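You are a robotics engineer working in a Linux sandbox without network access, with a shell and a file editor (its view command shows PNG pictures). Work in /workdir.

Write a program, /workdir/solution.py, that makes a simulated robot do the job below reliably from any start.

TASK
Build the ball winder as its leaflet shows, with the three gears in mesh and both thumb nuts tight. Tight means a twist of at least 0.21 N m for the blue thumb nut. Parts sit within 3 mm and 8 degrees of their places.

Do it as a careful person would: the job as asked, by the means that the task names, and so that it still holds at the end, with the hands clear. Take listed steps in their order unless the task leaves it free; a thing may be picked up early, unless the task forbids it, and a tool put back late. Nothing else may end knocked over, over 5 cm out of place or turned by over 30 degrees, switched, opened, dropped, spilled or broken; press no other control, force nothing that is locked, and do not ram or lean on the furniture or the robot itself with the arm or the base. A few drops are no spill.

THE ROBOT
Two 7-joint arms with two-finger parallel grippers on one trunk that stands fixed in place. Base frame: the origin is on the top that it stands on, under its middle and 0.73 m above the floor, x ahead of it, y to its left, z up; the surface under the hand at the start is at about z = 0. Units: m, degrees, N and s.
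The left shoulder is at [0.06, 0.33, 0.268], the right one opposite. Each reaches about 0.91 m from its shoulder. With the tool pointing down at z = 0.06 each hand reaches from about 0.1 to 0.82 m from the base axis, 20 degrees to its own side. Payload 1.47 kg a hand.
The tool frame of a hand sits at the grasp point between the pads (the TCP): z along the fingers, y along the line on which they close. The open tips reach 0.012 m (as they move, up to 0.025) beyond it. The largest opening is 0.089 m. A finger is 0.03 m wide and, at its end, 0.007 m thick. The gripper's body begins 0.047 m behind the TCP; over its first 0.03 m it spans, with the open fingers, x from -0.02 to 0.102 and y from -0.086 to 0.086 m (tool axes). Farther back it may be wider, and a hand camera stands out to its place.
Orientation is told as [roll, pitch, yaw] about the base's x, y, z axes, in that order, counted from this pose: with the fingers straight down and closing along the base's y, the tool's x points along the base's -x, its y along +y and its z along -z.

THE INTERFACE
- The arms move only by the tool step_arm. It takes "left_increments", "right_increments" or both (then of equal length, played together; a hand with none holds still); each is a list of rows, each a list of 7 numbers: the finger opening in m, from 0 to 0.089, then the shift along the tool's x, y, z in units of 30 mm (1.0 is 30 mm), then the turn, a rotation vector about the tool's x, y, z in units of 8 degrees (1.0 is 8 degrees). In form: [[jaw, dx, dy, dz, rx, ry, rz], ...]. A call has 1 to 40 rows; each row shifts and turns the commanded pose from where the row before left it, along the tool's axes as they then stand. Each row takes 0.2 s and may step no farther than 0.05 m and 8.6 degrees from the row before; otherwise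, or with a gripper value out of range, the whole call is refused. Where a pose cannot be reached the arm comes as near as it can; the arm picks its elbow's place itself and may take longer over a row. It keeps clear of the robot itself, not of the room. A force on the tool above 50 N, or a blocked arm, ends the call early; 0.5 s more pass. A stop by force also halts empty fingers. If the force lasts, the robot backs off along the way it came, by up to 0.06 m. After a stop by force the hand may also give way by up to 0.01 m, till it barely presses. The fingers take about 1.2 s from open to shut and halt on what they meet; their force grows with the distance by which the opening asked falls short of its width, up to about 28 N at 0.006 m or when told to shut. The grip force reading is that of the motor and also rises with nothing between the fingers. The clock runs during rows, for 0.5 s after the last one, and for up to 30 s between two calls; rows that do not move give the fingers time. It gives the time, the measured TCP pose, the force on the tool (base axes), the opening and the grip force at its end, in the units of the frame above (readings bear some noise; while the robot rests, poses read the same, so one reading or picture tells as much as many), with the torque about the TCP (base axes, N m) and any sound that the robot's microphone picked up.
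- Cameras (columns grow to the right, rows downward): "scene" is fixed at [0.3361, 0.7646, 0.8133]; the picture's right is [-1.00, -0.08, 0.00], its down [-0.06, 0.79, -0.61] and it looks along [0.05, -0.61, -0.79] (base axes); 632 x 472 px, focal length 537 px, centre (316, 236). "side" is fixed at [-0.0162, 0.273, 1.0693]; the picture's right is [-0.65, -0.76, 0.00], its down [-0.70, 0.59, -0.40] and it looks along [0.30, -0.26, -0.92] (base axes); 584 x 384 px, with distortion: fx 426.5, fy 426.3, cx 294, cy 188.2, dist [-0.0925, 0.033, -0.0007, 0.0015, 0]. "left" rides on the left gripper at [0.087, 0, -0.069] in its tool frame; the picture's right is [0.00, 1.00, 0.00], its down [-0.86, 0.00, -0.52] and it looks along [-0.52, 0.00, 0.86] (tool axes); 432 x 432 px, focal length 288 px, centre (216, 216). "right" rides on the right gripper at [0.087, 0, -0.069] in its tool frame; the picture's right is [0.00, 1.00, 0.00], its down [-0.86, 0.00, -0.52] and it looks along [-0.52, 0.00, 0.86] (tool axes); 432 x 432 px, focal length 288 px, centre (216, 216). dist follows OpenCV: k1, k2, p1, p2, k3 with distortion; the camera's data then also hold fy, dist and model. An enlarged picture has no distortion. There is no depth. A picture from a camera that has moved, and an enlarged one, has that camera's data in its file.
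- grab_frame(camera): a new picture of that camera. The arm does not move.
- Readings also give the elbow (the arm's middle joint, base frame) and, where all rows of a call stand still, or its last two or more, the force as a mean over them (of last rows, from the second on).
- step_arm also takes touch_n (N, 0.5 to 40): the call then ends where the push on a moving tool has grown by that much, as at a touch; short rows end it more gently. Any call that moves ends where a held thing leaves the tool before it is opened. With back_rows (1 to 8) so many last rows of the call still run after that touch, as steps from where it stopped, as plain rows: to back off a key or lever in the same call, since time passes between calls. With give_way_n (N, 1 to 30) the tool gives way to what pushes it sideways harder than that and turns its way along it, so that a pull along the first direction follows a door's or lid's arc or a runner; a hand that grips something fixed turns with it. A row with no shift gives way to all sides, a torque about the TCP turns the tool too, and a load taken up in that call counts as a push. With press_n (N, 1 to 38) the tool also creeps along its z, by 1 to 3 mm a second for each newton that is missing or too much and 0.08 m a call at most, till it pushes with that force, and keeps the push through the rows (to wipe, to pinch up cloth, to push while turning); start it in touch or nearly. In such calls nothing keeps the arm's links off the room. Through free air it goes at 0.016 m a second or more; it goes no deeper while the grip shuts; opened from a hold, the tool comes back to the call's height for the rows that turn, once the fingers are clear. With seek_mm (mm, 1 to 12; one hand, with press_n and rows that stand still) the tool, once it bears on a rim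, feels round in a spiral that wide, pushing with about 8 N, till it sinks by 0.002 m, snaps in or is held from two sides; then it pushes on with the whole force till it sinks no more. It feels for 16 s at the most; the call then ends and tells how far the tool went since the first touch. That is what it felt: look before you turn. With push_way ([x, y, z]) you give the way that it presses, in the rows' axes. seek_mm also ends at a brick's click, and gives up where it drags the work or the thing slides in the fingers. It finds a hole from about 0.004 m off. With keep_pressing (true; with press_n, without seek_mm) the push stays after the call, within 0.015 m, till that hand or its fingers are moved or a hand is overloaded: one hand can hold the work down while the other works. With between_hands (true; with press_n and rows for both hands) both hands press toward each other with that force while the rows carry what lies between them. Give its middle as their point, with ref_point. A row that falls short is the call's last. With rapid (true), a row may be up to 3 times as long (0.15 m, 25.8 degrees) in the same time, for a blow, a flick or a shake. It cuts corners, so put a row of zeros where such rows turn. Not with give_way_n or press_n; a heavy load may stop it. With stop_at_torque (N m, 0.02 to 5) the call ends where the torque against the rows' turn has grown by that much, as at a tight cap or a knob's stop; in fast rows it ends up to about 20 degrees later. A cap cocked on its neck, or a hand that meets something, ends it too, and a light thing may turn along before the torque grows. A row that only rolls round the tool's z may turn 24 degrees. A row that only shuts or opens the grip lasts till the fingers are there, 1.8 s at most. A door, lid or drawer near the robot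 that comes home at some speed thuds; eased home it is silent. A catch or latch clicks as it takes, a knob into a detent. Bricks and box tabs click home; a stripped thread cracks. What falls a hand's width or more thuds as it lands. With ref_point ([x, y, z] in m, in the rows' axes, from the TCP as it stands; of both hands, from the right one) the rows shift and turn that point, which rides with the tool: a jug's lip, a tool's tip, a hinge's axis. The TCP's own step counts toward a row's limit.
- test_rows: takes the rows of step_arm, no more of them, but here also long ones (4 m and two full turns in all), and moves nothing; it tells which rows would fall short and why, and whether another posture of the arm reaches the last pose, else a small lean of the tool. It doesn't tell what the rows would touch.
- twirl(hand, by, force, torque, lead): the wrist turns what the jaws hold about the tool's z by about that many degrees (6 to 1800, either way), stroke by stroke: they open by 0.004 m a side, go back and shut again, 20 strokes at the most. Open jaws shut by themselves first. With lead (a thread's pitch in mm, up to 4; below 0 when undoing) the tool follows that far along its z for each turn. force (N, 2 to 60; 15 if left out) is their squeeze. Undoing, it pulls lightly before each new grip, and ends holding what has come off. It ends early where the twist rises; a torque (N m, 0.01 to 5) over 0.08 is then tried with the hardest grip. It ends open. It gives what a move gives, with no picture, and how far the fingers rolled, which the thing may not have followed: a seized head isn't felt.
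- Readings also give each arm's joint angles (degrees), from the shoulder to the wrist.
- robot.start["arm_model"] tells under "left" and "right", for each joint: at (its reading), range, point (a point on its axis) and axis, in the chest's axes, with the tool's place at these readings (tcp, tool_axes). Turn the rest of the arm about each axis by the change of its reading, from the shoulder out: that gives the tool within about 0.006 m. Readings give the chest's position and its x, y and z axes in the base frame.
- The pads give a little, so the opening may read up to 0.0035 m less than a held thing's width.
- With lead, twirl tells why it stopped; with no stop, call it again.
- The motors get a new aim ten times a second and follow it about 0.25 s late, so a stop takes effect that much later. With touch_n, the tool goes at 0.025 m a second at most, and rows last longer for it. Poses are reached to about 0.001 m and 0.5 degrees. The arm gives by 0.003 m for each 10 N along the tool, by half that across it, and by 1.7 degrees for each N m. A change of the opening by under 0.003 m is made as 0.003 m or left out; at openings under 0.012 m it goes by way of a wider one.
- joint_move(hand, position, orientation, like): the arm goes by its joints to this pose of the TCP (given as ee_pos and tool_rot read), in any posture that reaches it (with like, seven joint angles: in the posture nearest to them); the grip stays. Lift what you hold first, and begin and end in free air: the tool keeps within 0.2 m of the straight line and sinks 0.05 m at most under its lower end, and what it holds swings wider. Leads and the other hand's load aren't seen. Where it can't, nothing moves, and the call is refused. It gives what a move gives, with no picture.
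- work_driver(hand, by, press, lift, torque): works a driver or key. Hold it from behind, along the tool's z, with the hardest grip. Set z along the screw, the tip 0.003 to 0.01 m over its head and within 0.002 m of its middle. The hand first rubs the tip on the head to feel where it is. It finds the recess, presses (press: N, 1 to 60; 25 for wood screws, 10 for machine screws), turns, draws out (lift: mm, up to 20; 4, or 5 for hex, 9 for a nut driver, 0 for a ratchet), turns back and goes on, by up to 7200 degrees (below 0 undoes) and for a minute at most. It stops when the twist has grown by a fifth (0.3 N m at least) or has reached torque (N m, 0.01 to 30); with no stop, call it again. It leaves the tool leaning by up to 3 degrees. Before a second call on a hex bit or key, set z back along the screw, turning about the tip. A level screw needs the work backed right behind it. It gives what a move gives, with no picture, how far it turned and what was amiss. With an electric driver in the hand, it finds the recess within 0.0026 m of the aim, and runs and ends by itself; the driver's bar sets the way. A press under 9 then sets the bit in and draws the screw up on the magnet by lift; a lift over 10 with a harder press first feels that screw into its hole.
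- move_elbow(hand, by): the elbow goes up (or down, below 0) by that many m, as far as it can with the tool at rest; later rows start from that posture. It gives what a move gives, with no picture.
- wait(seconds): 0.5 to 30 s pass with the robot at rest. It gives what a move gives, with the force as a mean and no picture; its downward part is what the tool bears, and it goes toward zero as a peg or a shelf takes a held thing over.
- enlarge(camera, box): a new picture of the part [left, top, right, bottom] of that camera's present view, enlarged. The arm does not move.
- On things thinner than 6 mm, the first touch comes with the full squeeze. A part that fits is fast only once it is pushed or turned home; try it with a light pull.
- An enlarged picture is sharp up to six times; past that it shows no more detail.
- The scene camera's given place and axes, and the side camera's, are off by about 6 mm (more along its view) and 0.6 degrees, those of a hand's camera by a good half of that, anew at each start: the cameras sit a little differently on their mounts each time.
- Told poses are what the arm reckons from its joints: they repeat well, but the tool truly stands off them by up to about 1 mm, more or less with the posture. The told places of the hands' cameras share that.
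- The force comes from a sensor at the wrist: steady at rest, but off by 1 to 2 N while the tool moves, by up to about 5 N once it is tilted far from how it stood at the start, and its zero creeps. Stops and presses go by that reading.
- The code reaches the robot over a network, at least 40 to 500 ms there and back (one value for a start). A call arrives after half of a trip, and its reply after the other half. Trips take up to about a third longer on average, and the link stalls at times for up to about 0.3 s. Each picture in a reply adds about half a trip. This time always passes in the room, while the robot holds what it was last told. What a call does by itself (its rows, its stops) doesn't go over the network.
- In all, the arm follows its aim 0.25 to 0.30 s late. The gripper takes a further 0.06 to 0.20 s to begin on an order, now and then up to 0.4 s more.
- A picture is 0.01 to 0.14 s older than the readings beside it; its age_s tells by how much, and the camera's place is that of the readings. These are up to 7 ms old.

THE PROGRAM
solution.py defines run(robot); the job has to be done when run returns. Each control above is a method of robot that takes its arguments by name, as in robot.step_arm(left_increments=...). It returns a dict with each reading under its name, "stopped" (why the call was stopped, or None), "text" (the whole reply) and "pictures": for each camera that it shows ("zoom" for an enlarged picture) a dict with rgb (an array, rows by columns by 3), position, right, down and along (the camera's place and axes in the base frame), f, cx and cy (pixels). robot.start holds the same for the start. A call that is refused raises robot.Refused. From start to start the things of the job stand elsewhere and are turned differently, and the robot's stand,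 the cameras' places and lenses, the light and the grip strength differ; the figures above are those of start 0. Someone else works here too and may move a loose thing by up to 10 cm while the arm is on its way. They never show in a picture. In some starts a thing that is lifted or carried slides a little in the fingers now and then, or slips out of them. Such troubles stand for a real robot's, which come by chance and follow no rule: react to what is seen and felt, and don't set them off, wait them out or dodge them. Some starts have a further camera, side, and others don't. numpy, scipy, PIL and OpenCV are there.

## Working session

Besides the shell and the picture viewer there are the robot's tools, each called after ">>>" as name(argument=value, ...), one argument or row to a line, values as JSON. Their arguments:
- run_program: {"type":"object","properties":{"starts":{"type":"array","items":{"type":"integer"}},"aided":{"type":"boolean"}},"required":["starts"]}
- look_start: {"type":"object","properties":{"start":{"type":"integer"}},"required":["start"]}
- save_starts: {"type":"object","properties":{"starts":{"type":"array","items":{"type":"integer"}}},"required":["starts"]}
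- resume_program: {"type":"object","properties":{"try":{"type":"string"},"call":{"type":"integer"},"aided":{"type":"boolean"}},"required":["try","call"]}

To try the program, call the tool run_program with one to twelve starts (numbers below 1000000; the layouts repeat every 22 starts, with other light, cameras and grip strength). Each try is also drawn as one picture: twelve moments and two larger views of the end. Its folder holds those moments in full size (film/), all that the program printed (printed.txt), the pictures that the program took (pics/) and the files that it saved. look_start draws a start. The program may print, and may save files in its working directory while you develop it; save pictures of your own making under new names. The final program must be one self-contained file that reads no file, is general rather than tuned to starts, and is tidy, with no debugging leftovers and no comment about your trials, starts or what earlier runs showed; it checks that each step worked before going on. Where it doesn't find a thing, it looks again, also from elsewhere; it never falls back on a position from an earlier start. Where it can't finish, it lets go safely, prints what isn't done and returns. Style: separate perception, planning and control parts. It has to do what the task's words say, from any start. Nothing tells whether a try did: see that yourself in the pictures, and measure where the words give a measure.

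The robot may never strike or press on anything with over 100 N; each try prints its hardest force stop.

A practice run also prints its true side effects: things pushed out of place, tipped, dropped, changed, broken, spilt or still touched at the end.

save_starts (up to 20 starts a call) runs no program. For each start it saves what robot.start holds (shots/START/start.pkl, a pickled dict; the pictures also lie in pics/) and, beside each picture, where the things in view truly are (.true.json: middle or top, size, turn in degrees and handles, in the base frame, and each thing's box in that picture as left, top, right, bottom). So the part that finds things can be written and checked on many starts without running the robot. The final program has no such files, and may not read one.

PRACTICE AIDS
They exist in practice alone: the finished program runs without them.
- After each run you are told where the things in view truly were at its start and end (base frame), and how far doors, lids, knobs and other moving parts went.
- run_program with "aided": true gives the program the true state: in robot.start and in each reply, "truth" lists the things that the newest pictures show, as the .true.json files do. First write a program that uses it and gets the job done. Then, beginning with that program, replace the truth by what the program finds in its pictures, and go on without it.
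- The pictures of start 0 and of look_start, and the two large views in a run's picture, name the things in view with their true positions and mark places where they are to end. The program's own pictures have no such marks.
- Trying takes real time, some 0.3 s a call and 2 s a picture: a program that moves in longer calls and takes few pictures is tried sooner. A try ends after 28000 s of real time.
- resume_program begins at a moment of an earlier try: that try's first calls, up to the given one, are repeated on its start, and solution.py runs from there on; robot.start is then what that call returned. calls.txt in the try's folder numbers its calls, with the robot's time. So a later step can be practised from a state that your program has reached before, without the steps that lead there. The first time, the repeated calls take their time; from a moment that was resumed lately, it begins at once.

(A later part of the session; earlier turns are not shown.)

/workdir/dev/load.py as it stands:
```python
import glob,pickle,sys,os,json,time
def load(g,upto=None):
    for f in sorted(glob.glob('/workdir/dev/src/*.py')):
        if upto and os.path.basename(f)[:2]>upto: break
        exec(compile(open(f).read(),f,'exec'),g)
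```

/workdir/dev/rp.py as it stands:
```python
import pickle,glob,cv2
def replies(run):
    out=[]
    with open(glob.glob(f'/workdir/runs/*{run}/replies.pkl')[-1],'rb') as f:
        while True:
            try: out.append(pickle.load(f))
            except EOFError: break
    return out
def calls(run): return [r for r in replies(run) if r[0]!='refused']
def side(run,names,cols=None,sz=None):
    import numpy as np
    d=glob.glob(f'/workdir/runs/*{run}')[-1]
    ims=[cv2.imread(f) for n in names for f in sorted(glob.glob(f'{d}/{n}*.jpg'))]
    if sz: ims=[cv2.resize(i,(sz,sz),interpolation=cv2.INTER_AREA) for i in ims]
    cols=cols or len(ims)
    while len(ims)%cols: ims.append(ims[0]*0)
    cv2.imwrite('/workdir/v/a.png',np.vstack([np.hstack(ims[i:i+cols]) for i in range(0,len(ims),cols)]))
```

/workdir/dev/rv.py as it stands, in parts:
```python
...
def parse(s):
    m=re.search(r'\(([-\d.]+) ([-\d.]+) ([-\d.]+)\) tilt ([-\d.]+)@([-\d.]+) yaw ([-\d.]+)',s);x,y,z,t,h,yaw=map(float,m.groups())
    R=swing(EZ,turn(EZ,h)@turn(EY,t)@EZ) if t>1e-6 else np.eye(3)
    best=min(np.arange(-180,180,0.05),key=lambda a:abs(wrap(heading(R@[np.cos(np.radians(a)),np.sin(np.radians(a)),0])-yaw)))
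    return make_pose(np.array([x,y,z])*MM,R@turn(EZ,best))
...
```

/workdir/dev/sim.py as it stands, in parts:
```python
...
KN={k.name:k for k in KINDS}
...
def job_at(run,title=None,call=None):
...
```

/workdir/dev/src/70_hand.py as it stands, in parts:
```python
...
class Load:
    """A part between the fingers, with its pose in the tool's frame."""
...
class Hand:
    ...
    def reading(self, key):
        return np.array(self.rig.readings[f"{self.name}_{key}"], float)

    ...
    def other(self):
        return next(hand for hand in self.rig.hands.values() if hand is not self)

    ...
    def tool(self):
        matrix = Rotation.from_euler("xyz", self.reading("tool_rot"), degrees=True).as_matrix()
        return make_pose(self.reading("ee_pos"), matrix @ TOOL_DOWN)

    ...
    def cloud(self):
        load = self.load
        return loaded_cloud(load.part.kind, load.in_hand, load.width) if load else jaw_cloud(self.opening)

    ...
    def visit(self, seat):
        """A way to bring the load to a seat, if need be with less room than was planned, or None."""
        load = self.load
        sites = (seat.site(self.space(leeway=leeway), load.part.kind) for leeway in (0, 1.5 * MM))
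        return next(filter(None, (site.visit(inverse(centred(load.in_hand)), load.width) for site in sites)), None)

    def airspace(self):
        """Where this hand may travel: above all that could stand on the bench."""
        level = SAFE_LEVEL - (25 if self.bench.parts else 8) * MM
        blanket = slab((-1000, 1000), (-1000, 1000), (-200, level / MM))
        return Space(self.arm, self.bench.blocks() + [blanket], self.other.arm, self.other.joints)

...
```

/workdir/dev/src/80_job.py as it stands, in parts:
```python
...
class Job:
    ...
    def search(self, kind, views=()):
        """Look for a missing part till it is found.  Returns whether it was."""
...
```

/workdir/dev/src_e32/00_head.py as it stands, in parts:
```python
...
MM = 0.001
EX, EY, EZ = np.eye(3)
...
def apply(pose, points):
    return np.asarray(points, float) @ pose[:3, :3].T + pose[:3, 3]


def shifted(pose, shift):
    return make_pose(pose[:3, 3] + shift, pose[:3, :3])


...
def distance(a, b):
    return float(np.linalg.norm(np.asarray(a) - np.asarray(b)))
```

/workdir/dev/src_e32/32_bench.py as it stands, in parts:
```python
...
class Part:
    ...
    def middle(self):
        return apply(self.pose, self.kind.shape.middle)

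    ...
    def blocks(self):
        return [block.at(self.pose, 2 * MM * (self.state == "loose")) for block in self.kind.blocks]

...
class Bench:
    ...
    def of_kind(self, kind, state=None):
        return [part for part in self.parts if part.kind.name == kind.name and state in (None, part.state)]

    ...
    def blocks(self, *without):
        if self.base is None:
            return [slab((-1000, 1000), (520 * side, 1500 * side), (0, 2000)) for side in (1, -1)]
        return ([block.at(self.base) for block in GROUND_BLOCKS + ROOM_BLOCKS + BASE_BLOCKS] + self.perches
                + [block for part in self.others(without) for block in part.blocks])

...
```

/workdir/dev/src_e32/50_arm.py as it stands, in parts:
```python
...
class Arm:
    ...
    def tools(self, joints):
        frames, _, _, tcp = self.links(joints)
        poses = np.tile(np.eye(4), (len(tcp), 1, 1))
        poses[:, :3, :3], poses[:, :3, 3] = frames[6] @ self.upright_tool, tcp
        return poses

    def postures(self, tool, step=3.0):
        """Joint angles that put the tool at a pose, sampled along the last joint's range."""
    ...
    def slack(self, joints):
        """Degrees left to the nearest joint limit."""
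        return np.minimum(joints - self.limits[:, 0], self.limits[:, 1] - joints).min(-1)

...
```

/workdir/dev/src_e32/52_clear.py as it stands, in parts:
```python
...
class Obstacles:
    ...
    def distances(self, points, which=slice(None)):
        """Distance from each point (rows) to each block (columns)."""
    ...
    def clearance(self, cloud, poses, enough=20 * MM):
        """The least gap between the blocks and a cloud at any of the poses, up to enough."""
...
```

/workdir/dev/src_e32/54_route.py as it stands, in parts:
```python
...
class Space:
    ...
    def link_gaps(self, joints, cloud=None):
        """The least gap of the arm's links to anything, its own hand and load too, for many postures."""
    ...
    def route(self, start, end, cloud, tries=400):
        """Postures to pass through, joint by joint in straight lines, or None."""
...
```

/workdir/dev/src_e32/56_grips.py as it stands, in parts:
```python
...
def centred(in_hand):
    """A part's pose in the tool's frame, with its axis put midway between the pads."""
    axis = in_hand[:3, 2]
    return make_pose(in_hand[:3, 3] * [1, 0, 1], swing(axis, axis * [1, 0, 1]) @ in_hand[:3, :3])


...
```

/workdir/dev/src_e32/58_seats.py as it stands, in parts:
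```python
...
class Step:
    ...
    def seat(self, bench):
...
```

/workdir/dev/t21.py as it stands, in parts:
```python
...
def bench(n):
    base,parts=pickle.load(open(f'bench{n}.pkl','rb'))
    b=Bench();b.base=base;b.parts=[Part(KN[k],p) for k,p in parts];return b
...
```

View /workdir/runs/042_start326/film.png

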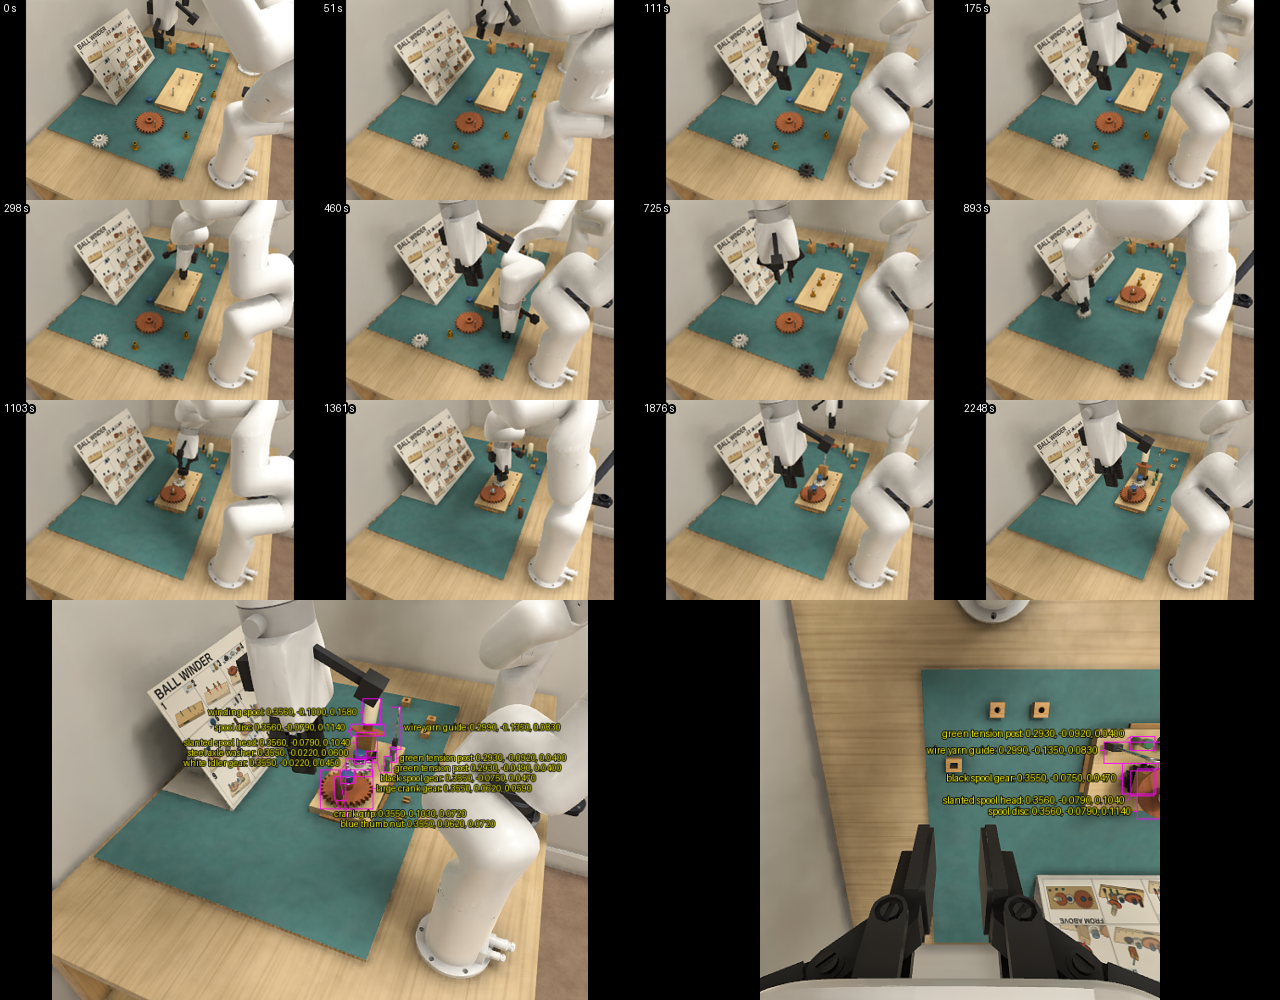

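```bash
cd /workdir/runs; for p in "308 170 200" "308 680 705" "323 165 186" "323 465 482" "5063 145 200" "317 925 950"; do set -- $p; echo "== $p"; awk -v a=$2 -v b=$3 '{n=substr($1,2)+0; if(n>=a&&n<=b) print}' 042_start$1/notes.txt | cut -c1-190; done; cat ../dev/src/54_route.py
```

```text
== 308 170 200
#170 in hand brass bush support 0.85 (0.19 0.23 0.54) tilt 0.13@-14 yaw 0.0
#178 sight support 0.89 [0.18 -0.63 0.53] sd [0.05 0.12 0.16]
#179 in hand brass bush support 0.84 (-0.01 -0.02 -0.09) tilt 0.16@138 yaw 0.0
#180 lined up (-0.14 0.33 49.17) tilt 0.16@126 yaw 0.0 F [ 0.3 -0.2 -0.5]
#181 slid (-0.14 -0.17 31.07) tilt 0.22@102 yaw 0.0 dF [-0.1  0.  -0.1] stopped in row 13 
#182    pressed (354.50 26.10 63.90) tilt 179.29@-16 yaw 28.8 [ 3.7 -2.   5.2] None
#183    eased (354.50 26.20 63.90) tilt 179.36@-10 yaw 28.8 [ 0.9 -0.5  0.5] None
#183 sought (0.10 0.26 -0.13) tilt 0.65@103 yaw -1.0 dF [ 0.6 -0.3  1. ] 
#185 in hand brass bush support 0.91 (-0.10 0.07 0.25) tilt 0.21@-53 yaw 0.0
#185    left (-0.08 0.28 0.12) tilt 0.46@92 yaw -1.0
#190 seated brass bush 1 score 0.90 support 0.88 (-0.55 -0.31 0.53) tilt 0.13@59 yaw -0.0
#190 ===== bush on the crank axle
#190 plan bush on the crank axle right direct cost 3.5 (4.22 -7.32 36.06) tilt 150.00@120 yaw -60.0
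#192 TROUBLE no way for the right arm
#192 plan bush on the crank axle left direct cost 3.4 (8.45 0.00 36.06) tilt 150.00@180 yaw 180.0
== 308 680 705
#686 remeasure winding spool 1 score 0.82 0.82 support 0.81 0.82 (264.74 -373.98 9.33) tilt 0.21@75 yaw -0.0 -> (265.05 -374.72 9.00) tilt 0.01@80 yaw 0.0 OK
#689 remeasure winding spool 2 score 0.84 0.85 support 0.83 0.84 (265.05 -374.72 9.00) tilt 0.01@80 yaw 0.0 -> (265.01 -374.34 9.18) tilt 0.01@80 yaw 0.0 OK
#692 gripped winding spool True opening 31.8 of 32.0 (-12.62 0.53 29.46) tilt 134.81@0 yaw -79.1 F [-0.3 -0.6  0.6]
#695 in hand winding spool support 0.96 (0.37 -0.11 0.44) tilt 0.09@146 yaw 0.1
#696 TROUBLE no way for the left arm
#696 RECOVER no way for the left arm
#702 POSTURE [ 67.   3. -42. 125. -22.  91. 152.] [ 55.   3. -29. 125. -22.  92. 153.]
#705 in hand winding spool support 0.92 (-0.11 0.91 -0.19) tilt 0.80@-90 yaw 0.1
== 323 165 186
#165 in hand brass bush support 0.85 (-0.49 0.04 0.30) tilt 0.04@130 yaw 0.0
#170 sight support 0.87 [-0.52 0.63 0.14] sd [0.06 0.12 0.15]
#171 in hand brass bush support 0.80 (0.05 -0.01 -0.03) tilt 0.08@156 yaw 0.0
#172 lined up (0.18 -0.01 49.86) tilt 0.03@-33 yaw -0.1 F [ 0.4 -0.1 -0.2]
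#173 slid (0.08 -0.10 0.26) tilt 0.03@-33 yaw -0.1 dF [-1.   1.2  2.9] 
#175 in hand brass bush support 0.85 (-0.00 0.01 -0.04) tilt 0.09@-66 yaw -0.0
#175    left (0.13 0.03 0.22) tilt 0.13@-104 yaw -0.1
#180 seated brass bush 1 score 0.70 support 0.89 (-0.40 -0.47 0.52) tilt 0.06@-178 yaw -0.0
#180 ===== bush on the crank axle
#180 plan bush on the crank axle right direct cost 1.2 (1.13 -4.22 34.69) tilt 165.00@105 yaw -75.0
#182 TROUBLE no way for the right arm
#182 plan bush on the crank axle right direct cost 2.7 (-0.00 -4.37 34.69) tilt 165.00@90 yaw 90.0
#182 TROUBLE no way for the right arm
#182 plan bush on the crank axle left direct cost 3.4 (4.22 1.13 34.69) tilt 165.00@-165 yaw -165.0
#184 POSTURE [  2.   3. -56. 121. -50.  15.  58.] [ -9.   2. -44. 121. -52.  16.  60.]
== 323 465 482
#466 remeasure thumb nut 1 score 0.93 0.93 support 0.88 0.88 (238.74 -343.72 9.29) tilt 0.05@-40 yaw 0.0 -> (239.19 -343.92 9.30) tilt 0.00@-94 yaw 0.0 OK
#469 remeasure thumb nut 2 score 0.86 0.80 support 0.77 0.67 (239.19 -343.92 9.30) tilt 0.00@-94 yaw 0.0 -> (239.41 -344.04 9.34) tilt 0.00@72 yaw 0.0 OK
#472 gripped thumb nut True opening 29.6 of 29.0 (-4.62 0.09 32.98) tilt 165.10@0 yaw -104.6 F [ 0.3 -0.3 -0.1]
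#475 in hand thumb nut support 0.75 (0.38 -0.25 0.33) tilt 0.33@74 yaw 0.0
#476 TROUBLE no way for the left arm
#476 RECOVER no way for the left arm
== 5063 145 200
#145 slid (-0.32 0.11 -0.10) tilt 0.34@142 yaw 0.0 dF [-0.9  1.3  4.7] 
#147 in hand brass bush support 0.75 (-0.13 0.00 0.14) tilt 0.04@-114 yaw -0.0
#147    left (-0.46 0.11 0.04) tilt 0.33@149 yaw -0.0
#152 seated brass bush 1 score 0.60 support 0.86 (0.36 0.14 0.05) tilt 0.30@-176 yaw -0.0
#152 ===== bush on the idler axle
#152 plan bush on the idler axle right direct cost 2.4 (-0.00 -4.37 34.69) tilt 165.00@90 yaw -90.0
#155 TROUBLE no way for the right arm
#155 plan bush on the idler axle left direct cost 2.5 (0.00 0.00 31.40) tilt 180.00@0 yaw -165.0
#163 remeasure brass bush 1 score 0.86 0.86 support 0.80 0.80 (305.54 415.89 9.30) tilt 0.03@-15 yaw 0.0 -> (305.56 416.27 9.09) tilt 0.00@-105 yaw -0.0 OK
#166 remeasure brass bush 2 score 0.88 0.89 support 0.82 0.84 (305.56 416.27 9.09) tilt 0.00@-105 yaw -0.0 -> (305.65 416.02 9.05) tilt 0.01@-90 yaw -0.0 OK
#169 gripped brass bush True opening 13.7 of 14.0 (-0.28 0.21 31.65) tilt 179.86@43 yaw -164.9 F [-0.5 -0.3  0.4]
#172 in hand brass bush support 0.85 (-0.27 -0.00 0.23) tilt 0.11@-170 yaw -0.0
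#174 REFUSED joint_move it found no way there; nothing moved
#174 REFUSED joint_move it found no way there; nothing moved
#184 sight support 0.80 [-0.38 0.31 0.06] sd [0.06 0.12 0.17]
#185 in hand brass bush support 0.83 (-0.07 0.04 0.27) tilt 0.48@-152 yaw -0.0
#186 lined up (0.04 -0.11 49.21) tilt 0.21@116 yaw 0.0 F [ 0.  -0.3 -0.3]
#187 slid (-0.06 -0.09 0.31) tilt 0.11@126 yaw 0.0 dF [-0.5  0.2  1.3] stopped in row 26 
#189 in hand brass bush support 0.88 (0.02 -0.04 -0.07) tilt 0.04@109 yaw 0.0
#189    left (-0.13 -0.07 0.24) tilt 0.15@122 yaw 0.0
#194 seated brass bush 1 score 0.64 support 0.92 (0.07 0.12 0.17) tilt 0.17@-166 yaw -0.0
#194 ===== bush on the crank axle
#194 plan bush on the crank axle right direct cost 1.3 (-0.00 -4.37 34.69) tilt 165.00@90 yaw 90.0
#197 TROUBLE no way for the right arm
#197 plan bush on the crank axle left direct cost 3.0 (8.45 0.00 36.06) tilt 150.00@180 yaw 180.0
== 317 925 950
#928 remeasure yarn guide 1 score 0.68 0.69 support 0.83 0.85 (285.41 -290.03 11.12) tilt 0.22@164 yaw 89.8 -> (284.54 -290.31 8.28) tilt 0.14@154 yaw 89.9 OK
#931 remeasure yarn guide 2 score 0.65 0.58 support 0.86 0.87 (284.54 -290.31 8.28) tilt 0.14@154 yaw 89.9 -> (284.46 -289.77 6.97) tilt 0.29@-122 yaw 90.2 OK
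#933 gripped yarn guide False opening 22.1 of 12.0 (-16.44 0.38 46.74) tilt 149.96@-0 yaw 180.0 F [0.  2.5 2.4]
#935 TROUBLE the fingers did not close on the yarn guide
#936 plan yarn guide left direct cost 6.1 (8.41 -0.00 50.00) tilt 150.00@180 yaw -0.0


CENTRE_POLE = ((-250, 70), (-45, 45), (0, 900))
COLUMN = ((69, 18), (60, 270))                      # radii and heights of what each arm stands on
COLUMN_GUARD = ((86, 115), (80, 140), (74, 270))    # the robot keeps its hands outside these


class Space:
    """Where one arm may go, with the other arm standing as it does.

    Its things have their true sizes; its obstacles add the room that the robot leaves round itself.
    """
    TRAVEL_GAP = 14 * MM
    LINK_GAP = 12 * MM
    MOST_BEND = 159         # of the elbow

    def __init__(self, arm, blocks, other_arm, other_joints, barred=(), leeway=0.0):
        def with_robot(column, room):
            others = [Block(make_pose(centre), (0, 0, 0), False, radius + room)
                      for centre, radius in zip(other_arm.balls(other_joints)[0], BALL_RADII)]
            columns = [drum(r, 0, top, *a.shoulder[:2] / MM) for a in (other_arm, arm) for r, top in column]
            everything = Obstacles([*blocks, slab(*CENTRE_POLE), *others, *columns])
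            everything.padding -= leeway
            return everything

        self.arm, self.barred = arm, barred
        self.things, self.obstacles = with_robot(COLUMN, 8 * MM), with_robot(COLUMN_GUARD, 19 * MM)

    def bars(self, tool):
        """Whether the tool has come to grief at much the same pose."""
        return any(distance(tool[:3, 3], pose[:3, 3]) < 12 * MM
                   and np.linalg.norm(tool[:3, :3] - pose[:3, :3]) < 0.5 for pose in self.barred)

    def link_gaps(self, joints, cloud=None):
        """The least gap of the arm's links to anything, its own hand and load too, for many postures."""
        balls = self.arm.balls(joints)
        links = BALL_LINKS < 6
        gaps = self.things.distances(balls[:, links].reshape(-1, 3))
        gaps = gaps.reshape(len(balls), links.sum(), -1) - BALL_RADII[links, None]
        gaps[:, BALL_LINKS[links] < 2, -len(COLUMN):] = 1
        i, j = BALL_PAIRS
        own = np.linalg.norm(balls[:, i] - balls[:, j], axis=2) - BALL_RADII[i] - BALL_RADII[j]
        least = np.minimum(gaps.min((1, 2)), own.min(1) + 8 * MM)
        if cloud is not None:
            upper, tools = BALL_LINKS < 3, self.arm.tools(joints)
            centres = (balls[:, upper] - tools[:, None, :3, 3]) @ tools[:, :3, :3]
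            spans = cdist(centres.reshape(-1, 3), cloud.coarse).min(1).reshape(len(balls), -1)
            least = np.minimum(least, (spans - BALL_RADII[upper]).min(1) - 8 * MM)
        return least

    def postures(self, tool, near=None, step=2.0):
        """Clear postures for a tool pose with their costs, the most comfortable first."""
        joints = self.arm.postures(tool, step)
        joints = joints[joints[:, 3] < self.MOST_BEND]
        if len(joints) == 0:
            return joints, np.zeros(0)
        gaps = self.link_gaps(joints)
        joints, gaps = joints[gaps > self.LINK_GAP], gaps[gaps > self.LINK_GAP]
        elbows = self.arm.links(joints)[1]
        cost = (np.maximum(0, 1 - self.arm.slack(joints) / 22) ** 2 * 3
                + np.maximum(0, 1 - gaps / (50 * MM)) ** 2 * 3
                + np.maximum(0, 1 - np.abs(joints[:, 5]) / 25) ** 2
                + np.maximum(0, 1 - joints[:, 3] / 50) ** 2 * 3
                + np.maximum(0, (joints[:, 3] - 146) / 7) ** 2
                + np.maximum(0, (np.abs(joints[:, 4]) - 75) / 35) ** 2
                + np.maximum(0, 0.5 - elbows[:, 2]) * 2
                + (joints[:, 2] / 150) ** 2 + (joints[:, 4] / 150) ** 2)
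        if near is not None:
            cost = cost + np.linalg.norm(joints - near, axis=1) / 150
        order = np.argsort(cost)
        return joints[order], cost[order]

    def follow(self, joints, tools, cloud=None, checked=0):
        """Postures that carry on smoothly from these joints through the poses, or None."""
        path = [joints]
        for tool in tools:
            options = self.arm.postures(tool, step=1.0)
            if len(options) == 0:
                return None
            change = np.linalg.norm(options - path[-1], axis=1)
            if change.min() > 60:
                return None
            path.append(options[change.argmin()])
        path = np.array(path[checked:])
        if self.link_gaps(path, cloud).min() < self.LINK_GAP or self.arm.slack(path).min() < 4:
            return None
        return path

    def sight_gap(self, joints, eye, target, size):
        """By how much the view of a thing of this radius misses everything else."""
        shares = np.linspace(0.1, 1 - size / distance(eye, target), 16)
        points = eye + shares[:, None] * (target - eye)
        links = BALL_LINKS < 5
        own = np.linalg.norm(points[:, None] - self.arm.balls(joints)[0, links], axis=2) - BALL_RADII[links]
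        gaps = np.minimum(self.things.distances(points).min(1), own.min(1))
        return float((gaps - size * shares).min())

    def passable(self, start, end, cloud, gap, link_gap):
        count = int(np.abs(end - start).max() / 2.5) + 2
        joints = start + np.linspace(0, 1, count)[:, None] * (end - start)
        return (self.link_gaps(joints, cloud).min() >= link_gap
                and self.obstacles.clearance(cloud, self.arm.tools(joints), gap) >= gap)

    def route(self, start, end, cloud, tries=400):
        """Postures to pass through, joint by joint in straight lines, or None."""
        if self.obstacles.clearance(cloud, self.arm.tools(start)) < 0:
            free = self._way_out(start, cloud)
            rest = free is not None and self.route(free, end, cloud, tries)
            return [free] + rest if rest else None
        ends = np.array([start, end])
        gap = min(self.TRAVEL_GAP, 0.8 * self.obstacles.clearance(cloud, self.arm.tools(ends)))
        link_gap = min(self.LINK_GAP, self.link_gaps(ends, cloud).min() - 2 * MM)
        if gap < 0:
            return None

        def passable(a, b):
            return self.passable(a, b, cloud, gap, link_gap)

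        if passable(start, end):
            return [end]
        for rise in (0.04, 0.08, 0.13, 0.2):
            raised = [self.follow(q, [shifted(self.arm.tools(q)[0], rise * k * EZ) for k in (0.5, 1)])
                      for q in ends]
            if raised[0] is not None and raised[1] is not None:
                path = [start, raised[0][-1], raised[1][-1], end]
                if all(passable(a, b) for a, b in zip(path, path[1:])):
                    return self._shortened(path, passable)
        path = self._grow_trees(start, end, passable, tries)
        return path and self._shortened(path, passable)

    def _way_out(self, joints, cloud):
        """The nearest posture with some room round the hand, for a hand that starts without."""
        for reach, way in itertools.product((0.02, 0.04, 0.07), (EZ, EY, -EY, EX, -EX)):
            path = self.follow(joints, [shifted(self.arm.tools(joints)[0], reach * way)], checked=1)
            if path is not None and self.obstacles.clearance(cloud, self.arm.tools(path[-1])) > 8 * MM:
                return path[-1]
        return None

    def _grow_trees(self, start, end, passable, tries):
        random = np.random.default_rng(0)
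        trees = [[(start, None)], [(end, None)]]

        def extend(tree, goal, reach):
            node = min(tree, key=lambda n: distance(n[0], goal))
            step = goal - node[0]
            joints = node[0] + step * min(1, reach / max(np.linalg.norm(step), 1e-9))
            if passable(node[0], joints):
                tree.append((joints, node))
                return tree[-1]
            return None

        def branch(node):
            return [] if node is None else [node[0]] + branch(node[1])

        for attempt in range(tries):
            blend = start + random.random() * (end - start)
            goal = blend + random.normal(0, 20 + attempt / 8, 7)
            goal = np.clip(goal, self.arm.limits[:, 0] + 5, self.arm.limits[:, 1] - 5)
            side = attempt % 2
            grown = extend(trees[side], goal, 45)
            met = grown and extend(trees[1 - side], grown[0], 1e6)
            if met:
                path = branch(grown)[::-1] + branch(met)[1:]
                return path[::-1] if side else path
        return None

    @staticmethod
    def _shortened(path, passable):
        short, i = [], 0
        while i < len(path) - 1:
            i = next((j for j in range(len(path) - 1, i + 1, -1) if passable(path[i], path[j])), i + 1)
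            short.append(path[i])
        return short
```

```bash
cd /workdir/dev; cat sim.py; cat rv.py | head -60; awk '{n=substr($1,2)+0; if(n>=476&&n<=520) print}' ../runs/042_start323/notes.txt | cut -c1-160; grep -E "^#?(47[0-9]|48[0-9]) " ../runs/042_start323/trace.txt | cut -c1-260
```

```text
# a Job with the state of a recorded run at some step, for offline planning
from load import *; load(globals()); exec(open('/workdir/dev/dbg.py').read())
import rp,re,rv
np.set_printoptions(precision=2,suppress=True,linewidth=170)
KN={k.name:k for k in KINDS}
def trace(*a): pass
def note(*a): print('   ',*a)
def job_at(run,title=None,call=None):
    R=rv.Run(run)
    class Rob: start=R.calls[0][2]
    job=Job(Rob());b=job.bench;b.base=R.optics['right'].base
    for h in HANDS: job.hands[h].optics=R.optics[h]
    steps={s.title:s for s in STEPS};cur=None;last=None
    for l in R.notes:
        n=int(l.split()[0][1:])
        if call and n>call: break
        m=re.match(r'#\d+ stock (.*?) ([\d.]+) (\(.*)',l)
        if m and float(m[2])>0.3: b.parts.append(Part(KN[m[1]],rv.parse(m[3])))
        m=re.match(r'#\d+ (?:remeasure|study) ([a-z ]*?) \d .*-> (\(.*)',l)
        if m and 'UNSURE' not in l:
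            p=rv.parse(m[2]);c=b.of_kind(KN[m[1]],'loose')
            if c: last=min(c,key=lambda q:distance(q.pose[:3,3],p[:3,3]));last.pose=p
        m=re.match(r'#\d+ ===== (.*)',l)
        if m:
            if cur: last.pose=cur.seat(b).poses[0];last.state='fitted'
            cur=steps[m[1]]
            if m[1]==title: break
    job.rig.readings=R.reading(n)
    for h in job.hands.values(): h.aim=h.tool
    return job,cur
# rebuild the Views of a run from replies.pkl
from load import *; load(globals()); exec(open('/workdir/dev/dbg.py').read())
import rp,re
np.set_printoptions(precision=2,suppress=True,linewidth=170)
def parse(s):
    m=re.search(r'\(([-\d.]+) ([-\d.]+) ([-\d.]+)\) tilt ([-\d.]+)@([-\d.]+) yaw ([-\d.]+)',s);x,y,z,t,h,yaw=map(float,m.groups())
    R=swing(EZ,turn(EZ,h)@turn(EY,t)@EZ) if t>1e-6 else np.eye(3)
    best=min(np.arange(-180,180,0.05),key=lambda a:abs(wrap(heading(R@[np.cos(np.radians(a)),np.sin(np.radians(a)),0])-yaw)))
    return make_pose(np.array([x,y,z])*MM,R@turn(EZ,best))
class Run:
    def __init__(s,run):
        s.dir=glob.glob(f'/workdir/runs/*{run}')[-1]; s.calls=rp.calls(run); s.notes=open(s.dir+'/notes.txt').read().splitlines()
        s.optics={}; s.old=int(s.dir.split('/')[-1][:3])<37
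        if os.path.exists(s.dir+'/optics.pkl'):
            for h,(m,g,b) in pickle.load(open(s.dir+'/optics.pkl','rb')).items(): s.optics[h]=Optics(m if np.linalg.norm(m[:3,3])>0.05 else CAMERA_IN_TOOL@m,g,b)
        else:
          for l in s.notes:
            if ' calibrated ' in l:
                h=l.split()[2];a,b=re.findall(r'\([^)]*\) tilt \S+ yaw \S+',l);s.optics[h]=Optics(CAMERA_IN_TOOL@parse(b),np.ones(3),parse(a))
    def reading(s,n):
        while 'left_ee_pos' not in s.calls[n][2]: n-=1
        return s.calls[n][2]
    def view(s,n,fingers=True):
        c,a,r=s.calls[n];h=a['camera'];p=r['pictures']['zoom' if c=='enlarge' else h];p=dict(p,rgb=cv2.imdecode(p['rgb'],1))
        q=s.reading(n);tool=make_pose(q[h+'_ee_pos'],Rotation.from_euler('xyz',q[h+'_tool_rot'],degrees=True).as_matrix()@TOOL_DOWN)
        if s.old: tool=told_pose(p)@inverse(CAMERA_IN_TOOL)
        return View(p,s.optics[h],tool,[(finger_shape(int(q[h+'_opening']/MM)),tool)] if fingers else [])
    def pics(s,a,b): return [n for n in range(a,b+1) if s.calls[n][0] in('enlarge','grab_frame')]
#476 TROUBLE no way for the left arm
#476 RECOVER no way for the left arm
#484 in hand thumb nut support 0.73 (-0.02 -0.04 0.03) tilt 0.09@42 yaw -0.0
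#486 set down thumb nut (344.34 -220.52 9.30) tilt 0.00@0 yaw 75.0 (344.20 -221.17 9.57) tilt 0.12@124 yaw 74.8 stopped in row 19 (left hand): the force on the 
#489 plan thumb nut on the crank axle left direct cost 2.4 (0.00 0.00 29.34) tilt 180.00@0 yaw -150.0
#504    twin 0.81 sunk -1.0 holes 0.00 (344.10 -221.14 10.03) tilt 0.11@-99 yaw 75.0
#504    twin 0.71 sunk -4.5 holes -0.86 (344.09 -221.21 35.05) tilt 179.86@90 yaw 75.0
#504 study thumb nut 3 score 0.81 support 0.74 (344.20 -221.17 9.30) tilt 0.00@0 yaw 75.0 -> (344.10 -221.14 10.03) tilt 0.11@-99 yaw 75.0
#504 plan thumb nut on the crank axle left direct cost 2.4 (0.00 0.00 29.34) tilt 180.00@0 yaw -150.0
#511 remeasure thumb nut 4 score 0.81 0.80 support 0.73 0.73 (344.10 -221.14 10.03) tilt 0.11@-99 yaw 75.0 -> (343.97 -221.11 9.57) tilt 0.00@73 yaw 75.0 OK
#514 remeasure thumb nut 5 score 0.81 0.80 support 0.73 0.70 (343.97 -221.11 9.57) tilt 0.00@73 yaw 75.0 -> (344.15 -221.00 9.54) tilt 0.00@100 yaw 75.0 OK
#517 gripped thumb nut True opening 30.0 of 29.0 (0.10 -0.09 29.76) tilt 179.86@-135 yaw -150.0 F [ 0.1 -0.1  0. ]
#520 in hand thumb nut support 0.70 (-0.10 -0.57 0.05) tilt 0.18@91 yaw 0.0
#470 848.4 step_arm left 1 {} [242.70 -333.70 66.50] [0.1, 14.9, 74.9] F [0.2, -0.1, -0.1] M [0.02, 0.04, -0.01] jaw 0.0393 0.1 None 
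#471 850.4 step_arm left 7 {'touch_n': 6} [240.70 -340.20 42.40] [0.1, 14.9, 74.9] F [0.4, -0.1, -0.1] M [0.03, 0.07, -0.03] jaw 0.0393 0.0 None 
#472 851.6 step_arm left 1 {} [240.60 -340.20 42.40] [0.1, 14.9, 74.9] F [0.3, -0.3, -0.1] M [0.05, 0.06, -0.03] jaw 0.0296 27.9 None 
#473 853.4 step_arm left 6 {'touch_n': 7.0} [240.80 -340.20 71.70] [0.1, 14.9, 74.9] F [0.0, -0.4, -0.3] M [0.07, 0.01, -0.01] jaw 0.0296 27.9 None 
#474 854.5 wait left 0 {'seconds': 0.6} [240.80 -340.30 71.70] [0.1, 14.9, 74.9] F [0.0, -0.4, -0.4] M [0.06, 0.02, -0.02] jaw 0.0296 27.9 None 
#476 856.8 step_arm left 7 {} [223.90 -323.80 192.30] [0.1, 14.9, 74.9] F [0.0, -0.5, -0.6] M [0.06, 0.01, -0.01] jaw 0.0296 27.6 None 
#477 859.2 step_arm left 2 {} [245.50 -302.70 192.90] [0.1, 14.9, 74.9] F [-0.1, -0.2, -0.7] M [0.02, 0.0, 0.0] jaw 0.0296 27.5 None 
#478 860.3 step_arm left 2 {} [261.60 -278.40 192.70] [0.1, 14.9, 74.9] F [-0.1, -0.1, -0.6] M [0.0, 0.0, -0.01] jaw 0.0296 28.2 None 
#479 862.8 joint_move left 0 {} [380.00 -277.40 221.80] [-12.7, 25.1, 108.5] F [-0.1, -0.5, -0.3] M [0.06, -0.02, 0.03] jaw 0.0296 27.8 None 
#480 864.3 joint_move left 0 {} [461.60 -264.30 331.90] [-3.9, 50.4, 141.3] F [0.1, -0.3, -0.5] M [0.02, -0.01, 0.01] jaw 0.0296 27.6 None 
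#481 865.7 joint_move left 0 {} [340.60 -218.30 192.90] [0.2, 14.7, 149.7] F [0.0, -0.1, -0.3] M [0.03, 0.01, 0.0] jaw 0.0296 27.9 None 
#482 867.7 step_arm left 7 {} [341.00 -218.80 69.00] [0.0, 14.6, 149.7] F [0.0, 0.0, -0.1] M [0.01, 0.02, -0.01] jaw 0.0296 27.7 None 
#483 868.8 wait left 0 {'seconds': 0.6} [340.90 -218.80 69.30] [0.1, 14.6, 149.7] F [0.3, -0.6, -0.1] M [0.09, 0.06, 0.0] jaw 0.0296 27.7 None 
#485 869.9 step_arm left 1 {} [340.80 -218.70 68.20] [0.0, 14.6, 149.7] F [-0.1, -0.1, 0.0] M [0.03, 0.0, 0.0] jaw 0.0296 27.6 None 
#486 874.2 step_arm left 20 {'touch_n': 3} [340.50 -219.50 42.30] [0.0, 14.6, 149.7] F [0.0, 0.1, 0.8] M [0.06, 0.02, 0.0] jaw 0.0296 28.5 stopped in row 19 (left hand): the force on the tool changed by as much as was asked; the commanded pose now lies on the 
#487 875.4 step_arm left 1 {} [340.50 -219.50 42.30] [0.0, 14.5, 149.7] F [-0.1, -0.3, -0.2] M [0.05, -0.01, 0.0] jaw 0.0389 0.0 None 
#488 876.6 step_arm left 3 {} [334.80 -215.90 66.40] [0.0, 14.6, 149.7] F [0.1, -0.2, -0.1] M [0.04, 0.02, -0.01] jaw 0.0389 0.1 None 
#489 878.5 step_arm left 6 {} [334.60 -215.20 184.40] [0.1, 14.5, 149.7] F [0.1, -0.2, -0.3] M [0.02, 0.02, -0.01] jaw 0.0389 0.0 None 
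```

```bash
cd /workdir/dev; cat > t_route.py <<'E'
from sim import *
import time
run,call,hn,kn=sys.argv[1],int(sys.argv[2]),sys.argv[3],sys.argv[4]
job,step=job_at(run,call=call)
job.rig.readings=rv.Run(run).reading(call)
for h in job.hands.values(): h.aim=h.tool
hand=job.hands[hn]
part=min(job.bench.of_kind(KN[kn],'loose'),key=lambda p:distance(p.middle[:2],hand.tool[:2,3]))
R=rv.Run(run)
l=[l for l in R.notes if ' gripped ' in l and int(l.split()[0][1:])<=call][-1];print(l)
part.state='held';hand.load=Load(part,centred(rv.parse(l)),float(re.search(r'of ([\d.]+)',l)[1])*MM)
v=hand.visit(step.seat(job.bench))
print(hand.joints,v.posture, hand.other.joints)
sp=hand.airspace();ends=np.array([hand.joints,v.posture])
print('clear',[sp.obstacles.clearance(hand.cloud,hand.arm.tools(q))/MM for q in ends],'links',sp.link_gaps(ends,hand.cloud)/MM)
js=ends[0]+np.linspace(0,1,11)[:,None]*(ends[1]-ends[0])
for q in js: print(q,'%.0f'%(sp.obstacles.clearance(hand.cloud,hand.arm.tools(q),0.05)/MM),sp.link_gaps(q[None],hand.cloud)/MM,hand.arm.tools(q)[0][:3,3])
for tries in (400,1500):
    t=time.time();p=sp.route(ends[0],ends[1],hand.cloud,tries);print(tries,p,time.time()-t)
E
python3 t_route.py 042_start323 476 left "thumb nut"; python3 t_route.py 042_start308 696 left "winding spool"
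```

```text
#472 gripped thumb nut True opening 29.6 of 29.0 (-4.62 0.09 32.98) tilt 165.10@0 yaw -104.6 F [ 0.3 -0.3 -0.1]
[ 56.6  34.5  23.1  82.   -6.6  53.  -27.2] [ 37.27 -11.58   6.88 134.73 -12.92  64.6  125.  ] [-44.6 -39.1  21.5 121.4   8.9 104.5 152.9]
clear [-7.876455783843994, 20.0] links [14.25 74.9 ]
[ 56.6  34.5  23.1  82.   -6.6  53.  -27.2] -8 [14.25] [ 0.22 -0.32  0.19]
[ 54.67  29.89  21.48  87.27  -7.23  54.16 -11.98] 8 [27.18] [ 0.25 -0.29  0.19]
[52.73 25.28 19.86 92.55 -7.86 55.32  3.24] 27 [48.12] [ 0.27 -0.25  0.2 ]
[50.8  20.68 18.23 97.82 -8.5  56.48 18.46] 29 [68.96] [ 0.3  -0.21  0.2 ]
[ 48.87  16.07  16.61 103.09  -9.13  57.64  33.68] 30 [67.59] [ 0.32 -0.17  0.2 ]
[ 46.93  11.46  14.99 108.36  -9.76  58.8   48.9 ] 31 [66.98] [ 0.33 -0.12  0.2 ]
[ 45.     6.85  13.37 113.64 -10.39  59.96  64.12] 32 [67.19] [ 0.35 -0.08  0.2 ]
[ 43.07   2.24  11.74 118.91 -11.03  61.12  79.34] 32 [68.2] [ 0.36 -0.03  0.2 ]
[ 41.14  -2.36  10.12 124.18 -11.66  62.28  94.56] 31 [69.92] [0.36 0.02 0.2 ]
[ 39.2   -6.97   8.5  129.46 -12.29  63.44 109.78] 29 [72.22] [0.36 0.06 0.2 ]
[ 37.27 -11.58   6.88 134.73 -12.92  64.6  125.  ] 25 [74.9] [0.35 0.11 0.19]
400 None 0.04697370529174805
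1500 None 0.04390430450439453
#692 gripped winding spool True opening 31.8 of 32.0 (-12.62 0.53 29.46) tilt 134.81@0 yaw -79.1 F [-0.3 -0.6  0.6]
[ 81.6  32.2  -7.2  99.8  34.3   4.2 -31.1] [ 39.68  -5.56   8.56 130.49  21.37  41.53 -56.  ] [-44.7 -38.9  21.6 121.2   8.7 104.6 152.9]
clear [15.699811279773712, 20.0] links [ 7.57 74.71]
[ 81.6  32.2  -7.2  99.8  34.3   4.2 -31.1] 16 [7.57] [ 0.28 -0.36  0.19]
[ 77.41  28.42  -5.62 102.87  33.01   7.93 -33.59] 8 [23.2] [ 0.3  -0.34  0.19]
[ 73.22  24.65  -4.05 105.94  31.71  11.67 -36.08] 4 [36.91] [ 0.32 -0.31  0.2 ]
[ 69.02  20.87  -2.47 109.01  30.42  15.4  -38.57] 11 [51.71] [ 0.33 -0.28  0.2 ]
[ 64.83  17.1   -0.89 112.08  29.13  19.13 -41.06] 28 [66.95] [ 0.34 -0.25  0.21]
[ 60.64  13.32   0.68 115.15  27.83  22.87 -43.55] 41 [77.05] [ 0.35 -0.22  0.21]
[ 56.45   9.55   2.26 118.22  26.54  26.6  -46.04] 43 [76.57] [ 0.35 -0.19  0.21]
[ 52.25   5.77   3.84 121.28  25.25  30.33 -48.53] 44 [76.1] [ 0.36 -0.16  0.22]
[ 48.06   1.99   5.41 124.35  23.96  34.06 -51.02] 45 [75.63] [ 0.36 -0.12  0.22]
[ 43.87  -1.78   6.99 127.42  22.66  37.8  -53.51] 41 [75.17] [ 0.36 -0.09  0.22]
[ 39.68  -5.56   8.56 130.49  21.37  41.53 -56.  ] 25 [74.71] [ 0.35 -0.06  0.22]
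400 None 2.052232265472412
1500 [array([ 72.84,  47.95, -19.38,  83.38,  49.54, -13.75, -58.08]), array([ 39.68,  -5.56,   8.56, 130.49,  21.37,  41.53, -56.  ])] 4.1834821701049805
```

```bash
cd /workdir/dev; cat >> t_route.py <<'E'
if len(sys.argv)>5:
  for reach, way in itertools.product((0.02, 0.04, 0.07), (EZ, EY, -EY, EX, -EX)):
    tool=shifted(hand.arm.tools(ends[0])[0], reach * way)
    o=sp.arm.postures(tool,step=1.0);q=o[np.linalg.norm(o-ends[0],axis=1).argmin()]
    print(reach,way,q,sp.link_gaps(q[None])/MM,sp.arm.slack(q[None]),sp.obstacles.clearance(hand.cloud,tool)/MM)
  d=sp.obstacles.distances(apply(hand.tool,hand.cloud.coarse)).min(0);i=d.argmin();print(i,len(d),d[i],sp.obstacles.blocks[i])
E
python3 t_route.py 042_start323 476 left "thumb nut" 1 | tail -22; cat src/52_clear.py
```

```text
[ 37.27 -11.58   6.88 134.73 -12.92  64.6  125.  ] 25 [74.9] [0.35 0.11 0.19]
400 None 0.01980113983154297
1500 None 0.019640445709228516
0.02 [0. 0. 1.] [ 56.3   33.73  23.82  79.98  -6.64  55.83 -27.  ] [17.17] [82.98] -15.161499381065369
0.02 [0. 1. 0.] [ 54.05  30.55  24.35  88.36  -5.7   50.73 -28.  ] [30.37] [87.45] -13.330679386854172
0.02 [-0. -1. -0.] [ 58.18  39.02  23.38  74.89  -8.5   55.74 -26.  ] [-0.17] [77.89] -15.034228563308716
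0.02 [1. 0. 0.] [ 55.31  35.83  23.01  79.83  -6.54  54.08 -29.  ] [2.89] [82.17] -9.619954973459244
0.02 [-1. -0. -0.] [ 57.39  33.47  23.98  83.89  -7.32  52.09 -25.  ] [28.05] [84.53] -24.9311700463295
0.04 [0. 0. 1.] [ 56.48  33.07  23.93  77.66  -6.34  58.73 -27.  ] [18.61] [80.66] -19.24678310751915
0.04 [0. 1. 0.] [ 53.43  26.39  23.25  94.19  -3.03  48.7  -30.  ] [47.53] [86.81] -12.788183987140656
0.04 [-0. -1. -0.] [ 61.4   43.61  21.36  66.76  -8.43  58.86 -26.  ] [-11.92] [69.76] -24.173276498913765
0.04 [1. 0. 0.] [ 54.53  37.23  22.32  77.36  -6.07  55.26 -31.  ] [-5.01] [80.36] -15.79364761710167
0.04 [-1. -0. -0.] [ 58.68  32.48  24.26  85.53  -7.64  51.26 -23.  ] [33.77] [85.52] -41.09180346131325
0.07 [0. 0. 1.] [ 57.08  32.47  23.79  73.52  -5.91  63.32 -27.  ] [17.68] [76.52] -20.28164640069008
0.07 [0. 1. 0.] [ 49.65  20.97  25.26 102.16  -1.05  46.25 -32.  ] [67.14] [78.84] -3.0917003750801086
0.07 [-0. -1. -0.] [ 65.93  52.69  19.53  50.49  -9.06  65.51 -26.  ] [-21.32] [53.49] -26.703041046857834
0.07 [1. 0. 0.] [ 52.07  40.06  23.45  73.    -7.19  57.43 -33.  ] [-8.15] [76.] -18.549364060163498
0.07 [-1. -0. -0.] [ 60.93  31.22  24.4   87.55  -8.06  50.2  -20.  ] [10.9] [86.78] -69.60172951221466
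51 85 -0.007695906 Block(pose=array([[ 1.  ,  0.  ,  0.  ,  0.11],
       [ 0.  ,  1.  ,  0.  , -0.28],
       [ 0.  ,  0.  ,  1.  ,  0.27],
       [ 0.  ,  0.  ,  0.  ,  1.  ]]), half=(0, 0, 0), round=False, padding=np.float64(0.073))


def tip_reach(opening):
    """How far the fingertips reach beyond the TCP; they swing forward as they close."""
    sideways = 0.0355 - (0.0887 - opening) / 2
    return 0.012 + np.sqrt(0.055 ** 2 - sideways ** 2) - 0.042


def finger_solids(opening):
    """Pad, pad holder and linkage of both fingers, in the tool frame."""
    y, z = opening / 2 / MM, tip_reach(opening) / MM
    linkage = [(y + 3, z - 42), (y + 16, z - 42), (y + 52, z - 66), (y + 44, z - 84), (y + 8, -52)]
    finger = [box((-16, 16), (y, y + 6.5), (z - 40, z)),
              box((-10, 10), (y + 6.5, y + 13.5), (z - 48, z - 8)),
              np.array([(x, *corner) for corner in linkage for x in (-14, 14)]) * MM]
    return finger + [solid * [1, -1, 1] for solid in finger]


HAND_BODY = [
    np.vstack([box((-25, 25), (-52, 52), (-48, -47)), box((-38, 38), (-50, 50), (-153, -152))]),
    lathe((-200, 42), (-153, 42), count=12),
    box((-12, 12), (-53, 53), (-178, -153)),
    box((-57, -30), (-18, 18), (-121, -79)),
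    np.array([(x, y, z) for y in (-14, 14)
              for x, z in ((74, -75), (96, -62), (110, -85), (88, -99))]) * MM,
    np.array([(x, y, z) for y in (-6, 6)
              for x, z in ((34, -128), (34, -114), (80, -84), (86, -97))]) * MM]


def surface_points(solids, spacing):
    """Points that cover the faces of convex solids about this densely, corners included."""
    points = []
    for solid in solids:
        for a, b, c in solid[ConvexHull(solid).simplices]:
            n = int(max(distance(a, b), distance(a, c), distance(b, c)) / (0.6 * spacing)) + 1
            i, j = np.nonzero(np.add.outer(np.arange(n + 1), np.arange(n + 1)) <= n)
            points.append(a + np.outer(i / n, b - a) + np.outer(j / n, c - a))
    corners = [solid for solid in solids if len(solid) <= 16]
    return np.vstack([thinned(np.vstack(points), spacing)] + corners)


def thinned(points, spacing):
    return points[np.unique(np.round(points / spacing).astype(int), axis=0, return_index=True)[1]]


class Cloud:
    """Points on something that moves with the tool: fine for close work, coarse for travel."""
    COARSE = 16 * MM

    def __init__(self, fine):
        self.fine, self.coarse = fine, thinned(fine, self.COARSE)


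@functools.cache
def body_points():
    return surface_points(HAND_BODY, 6 * MM)


@functools.cache
def hand_cloud(opening_mm):
    return Cloud(np.vstack([surface_points(finger_solids(opening_mm * MM), 3 * MM), body_points()]))


@functools.cache
def finger_shape(opening_mm):
    palm = box((-27, 27), (-52, 52), (-60, -45))
    return Shape(finger_solids(opening_mm * MM) + [palm], spacing=20 * MM)


@functools.cache
def ball_shape(radius_mm):
    angles = np.radians([-75, -45, -15, 15, 45, 75])
    profile = zip(1.04 * radius_mm * np.sin(angles), 1.08 * radius_mm * np.cos(angles))
    return Shape([lathe(*profile, count=10)], spacing=50 * MM)


class Obstacles:
    """Boxes, cylinders and balls, for signed distances."""

    def __init__(self, blocks):
        self.blocks = list(blocks)
        to_local = np.array([inverse(b.pose) for b in self.blocks], np.float32)
        self.axes, self.offsets = to_local[:, :3, :3], to_local[:, :3, 3]
        self.halves = np.array([b.half for b in self.blocks], np.float32)
        self.round = np.array([b.round for b in self.blocks])
        self.padding = np.array([b.padding for b in self.blocks], np.float32)

    def distances(self, points, which=slice(None)):
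        """Distance from each point (rows) to each block (columns)."""
        axes, is_round = self.axes[which], self.round[which]
        local = points.astype(np.float32) @ axes.reshape(-1, 3).T + self.offsets[which].ravel()
        x, y, z = (np.abs(local[:, i::3]) for i in range(3))
        half = self.halves[which]
        x = np.where(is_round, np.sqrt(x * x + y * y), x) - half[:, 0]
        y = np.where(is_round, -1, y - half[:, 1])
        z = z - half[:, 2]
        outside = np.sqrt(np.maximum(x, 0) ** 2 + np.maximum(y, 0) ** 2 + np.maximum(z, 0) ** 2)
        return outside + np.minimum(np.maximum(np.maximum(x, y), z), 0) - self.padding[which]

    def clearance(self, cloud, poses, enough=20 * MM):
        """The least gap between the blocks and a cloud at any of the poses, up to enough."""
        poses = np.reshape(poses, (-1, 4, 4))
        centre = cloud.coarse.mean(0)
        size = np.linalg.norm(cloud.coarse - centre, axis=1).max()
        slack = enough + 1.5 * Cloud.COARSE
        near = self.distances(poses[:, :3, :3] @ centre + poses[:, :3, 3]) < size + slack
        least = enough
        for pose, candidates in zip(poses, near):
            which = np.flatnonzero(candidates)
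            if len(which):
                which = which[self.distances(apply(pose, cloud.coarse), which).min(0) < slack]
            if len(which):
                least = min(least, self.distances(apply(pose, cloud.fine), which).min())
            if least < 0:
                break
        return float(least)
```

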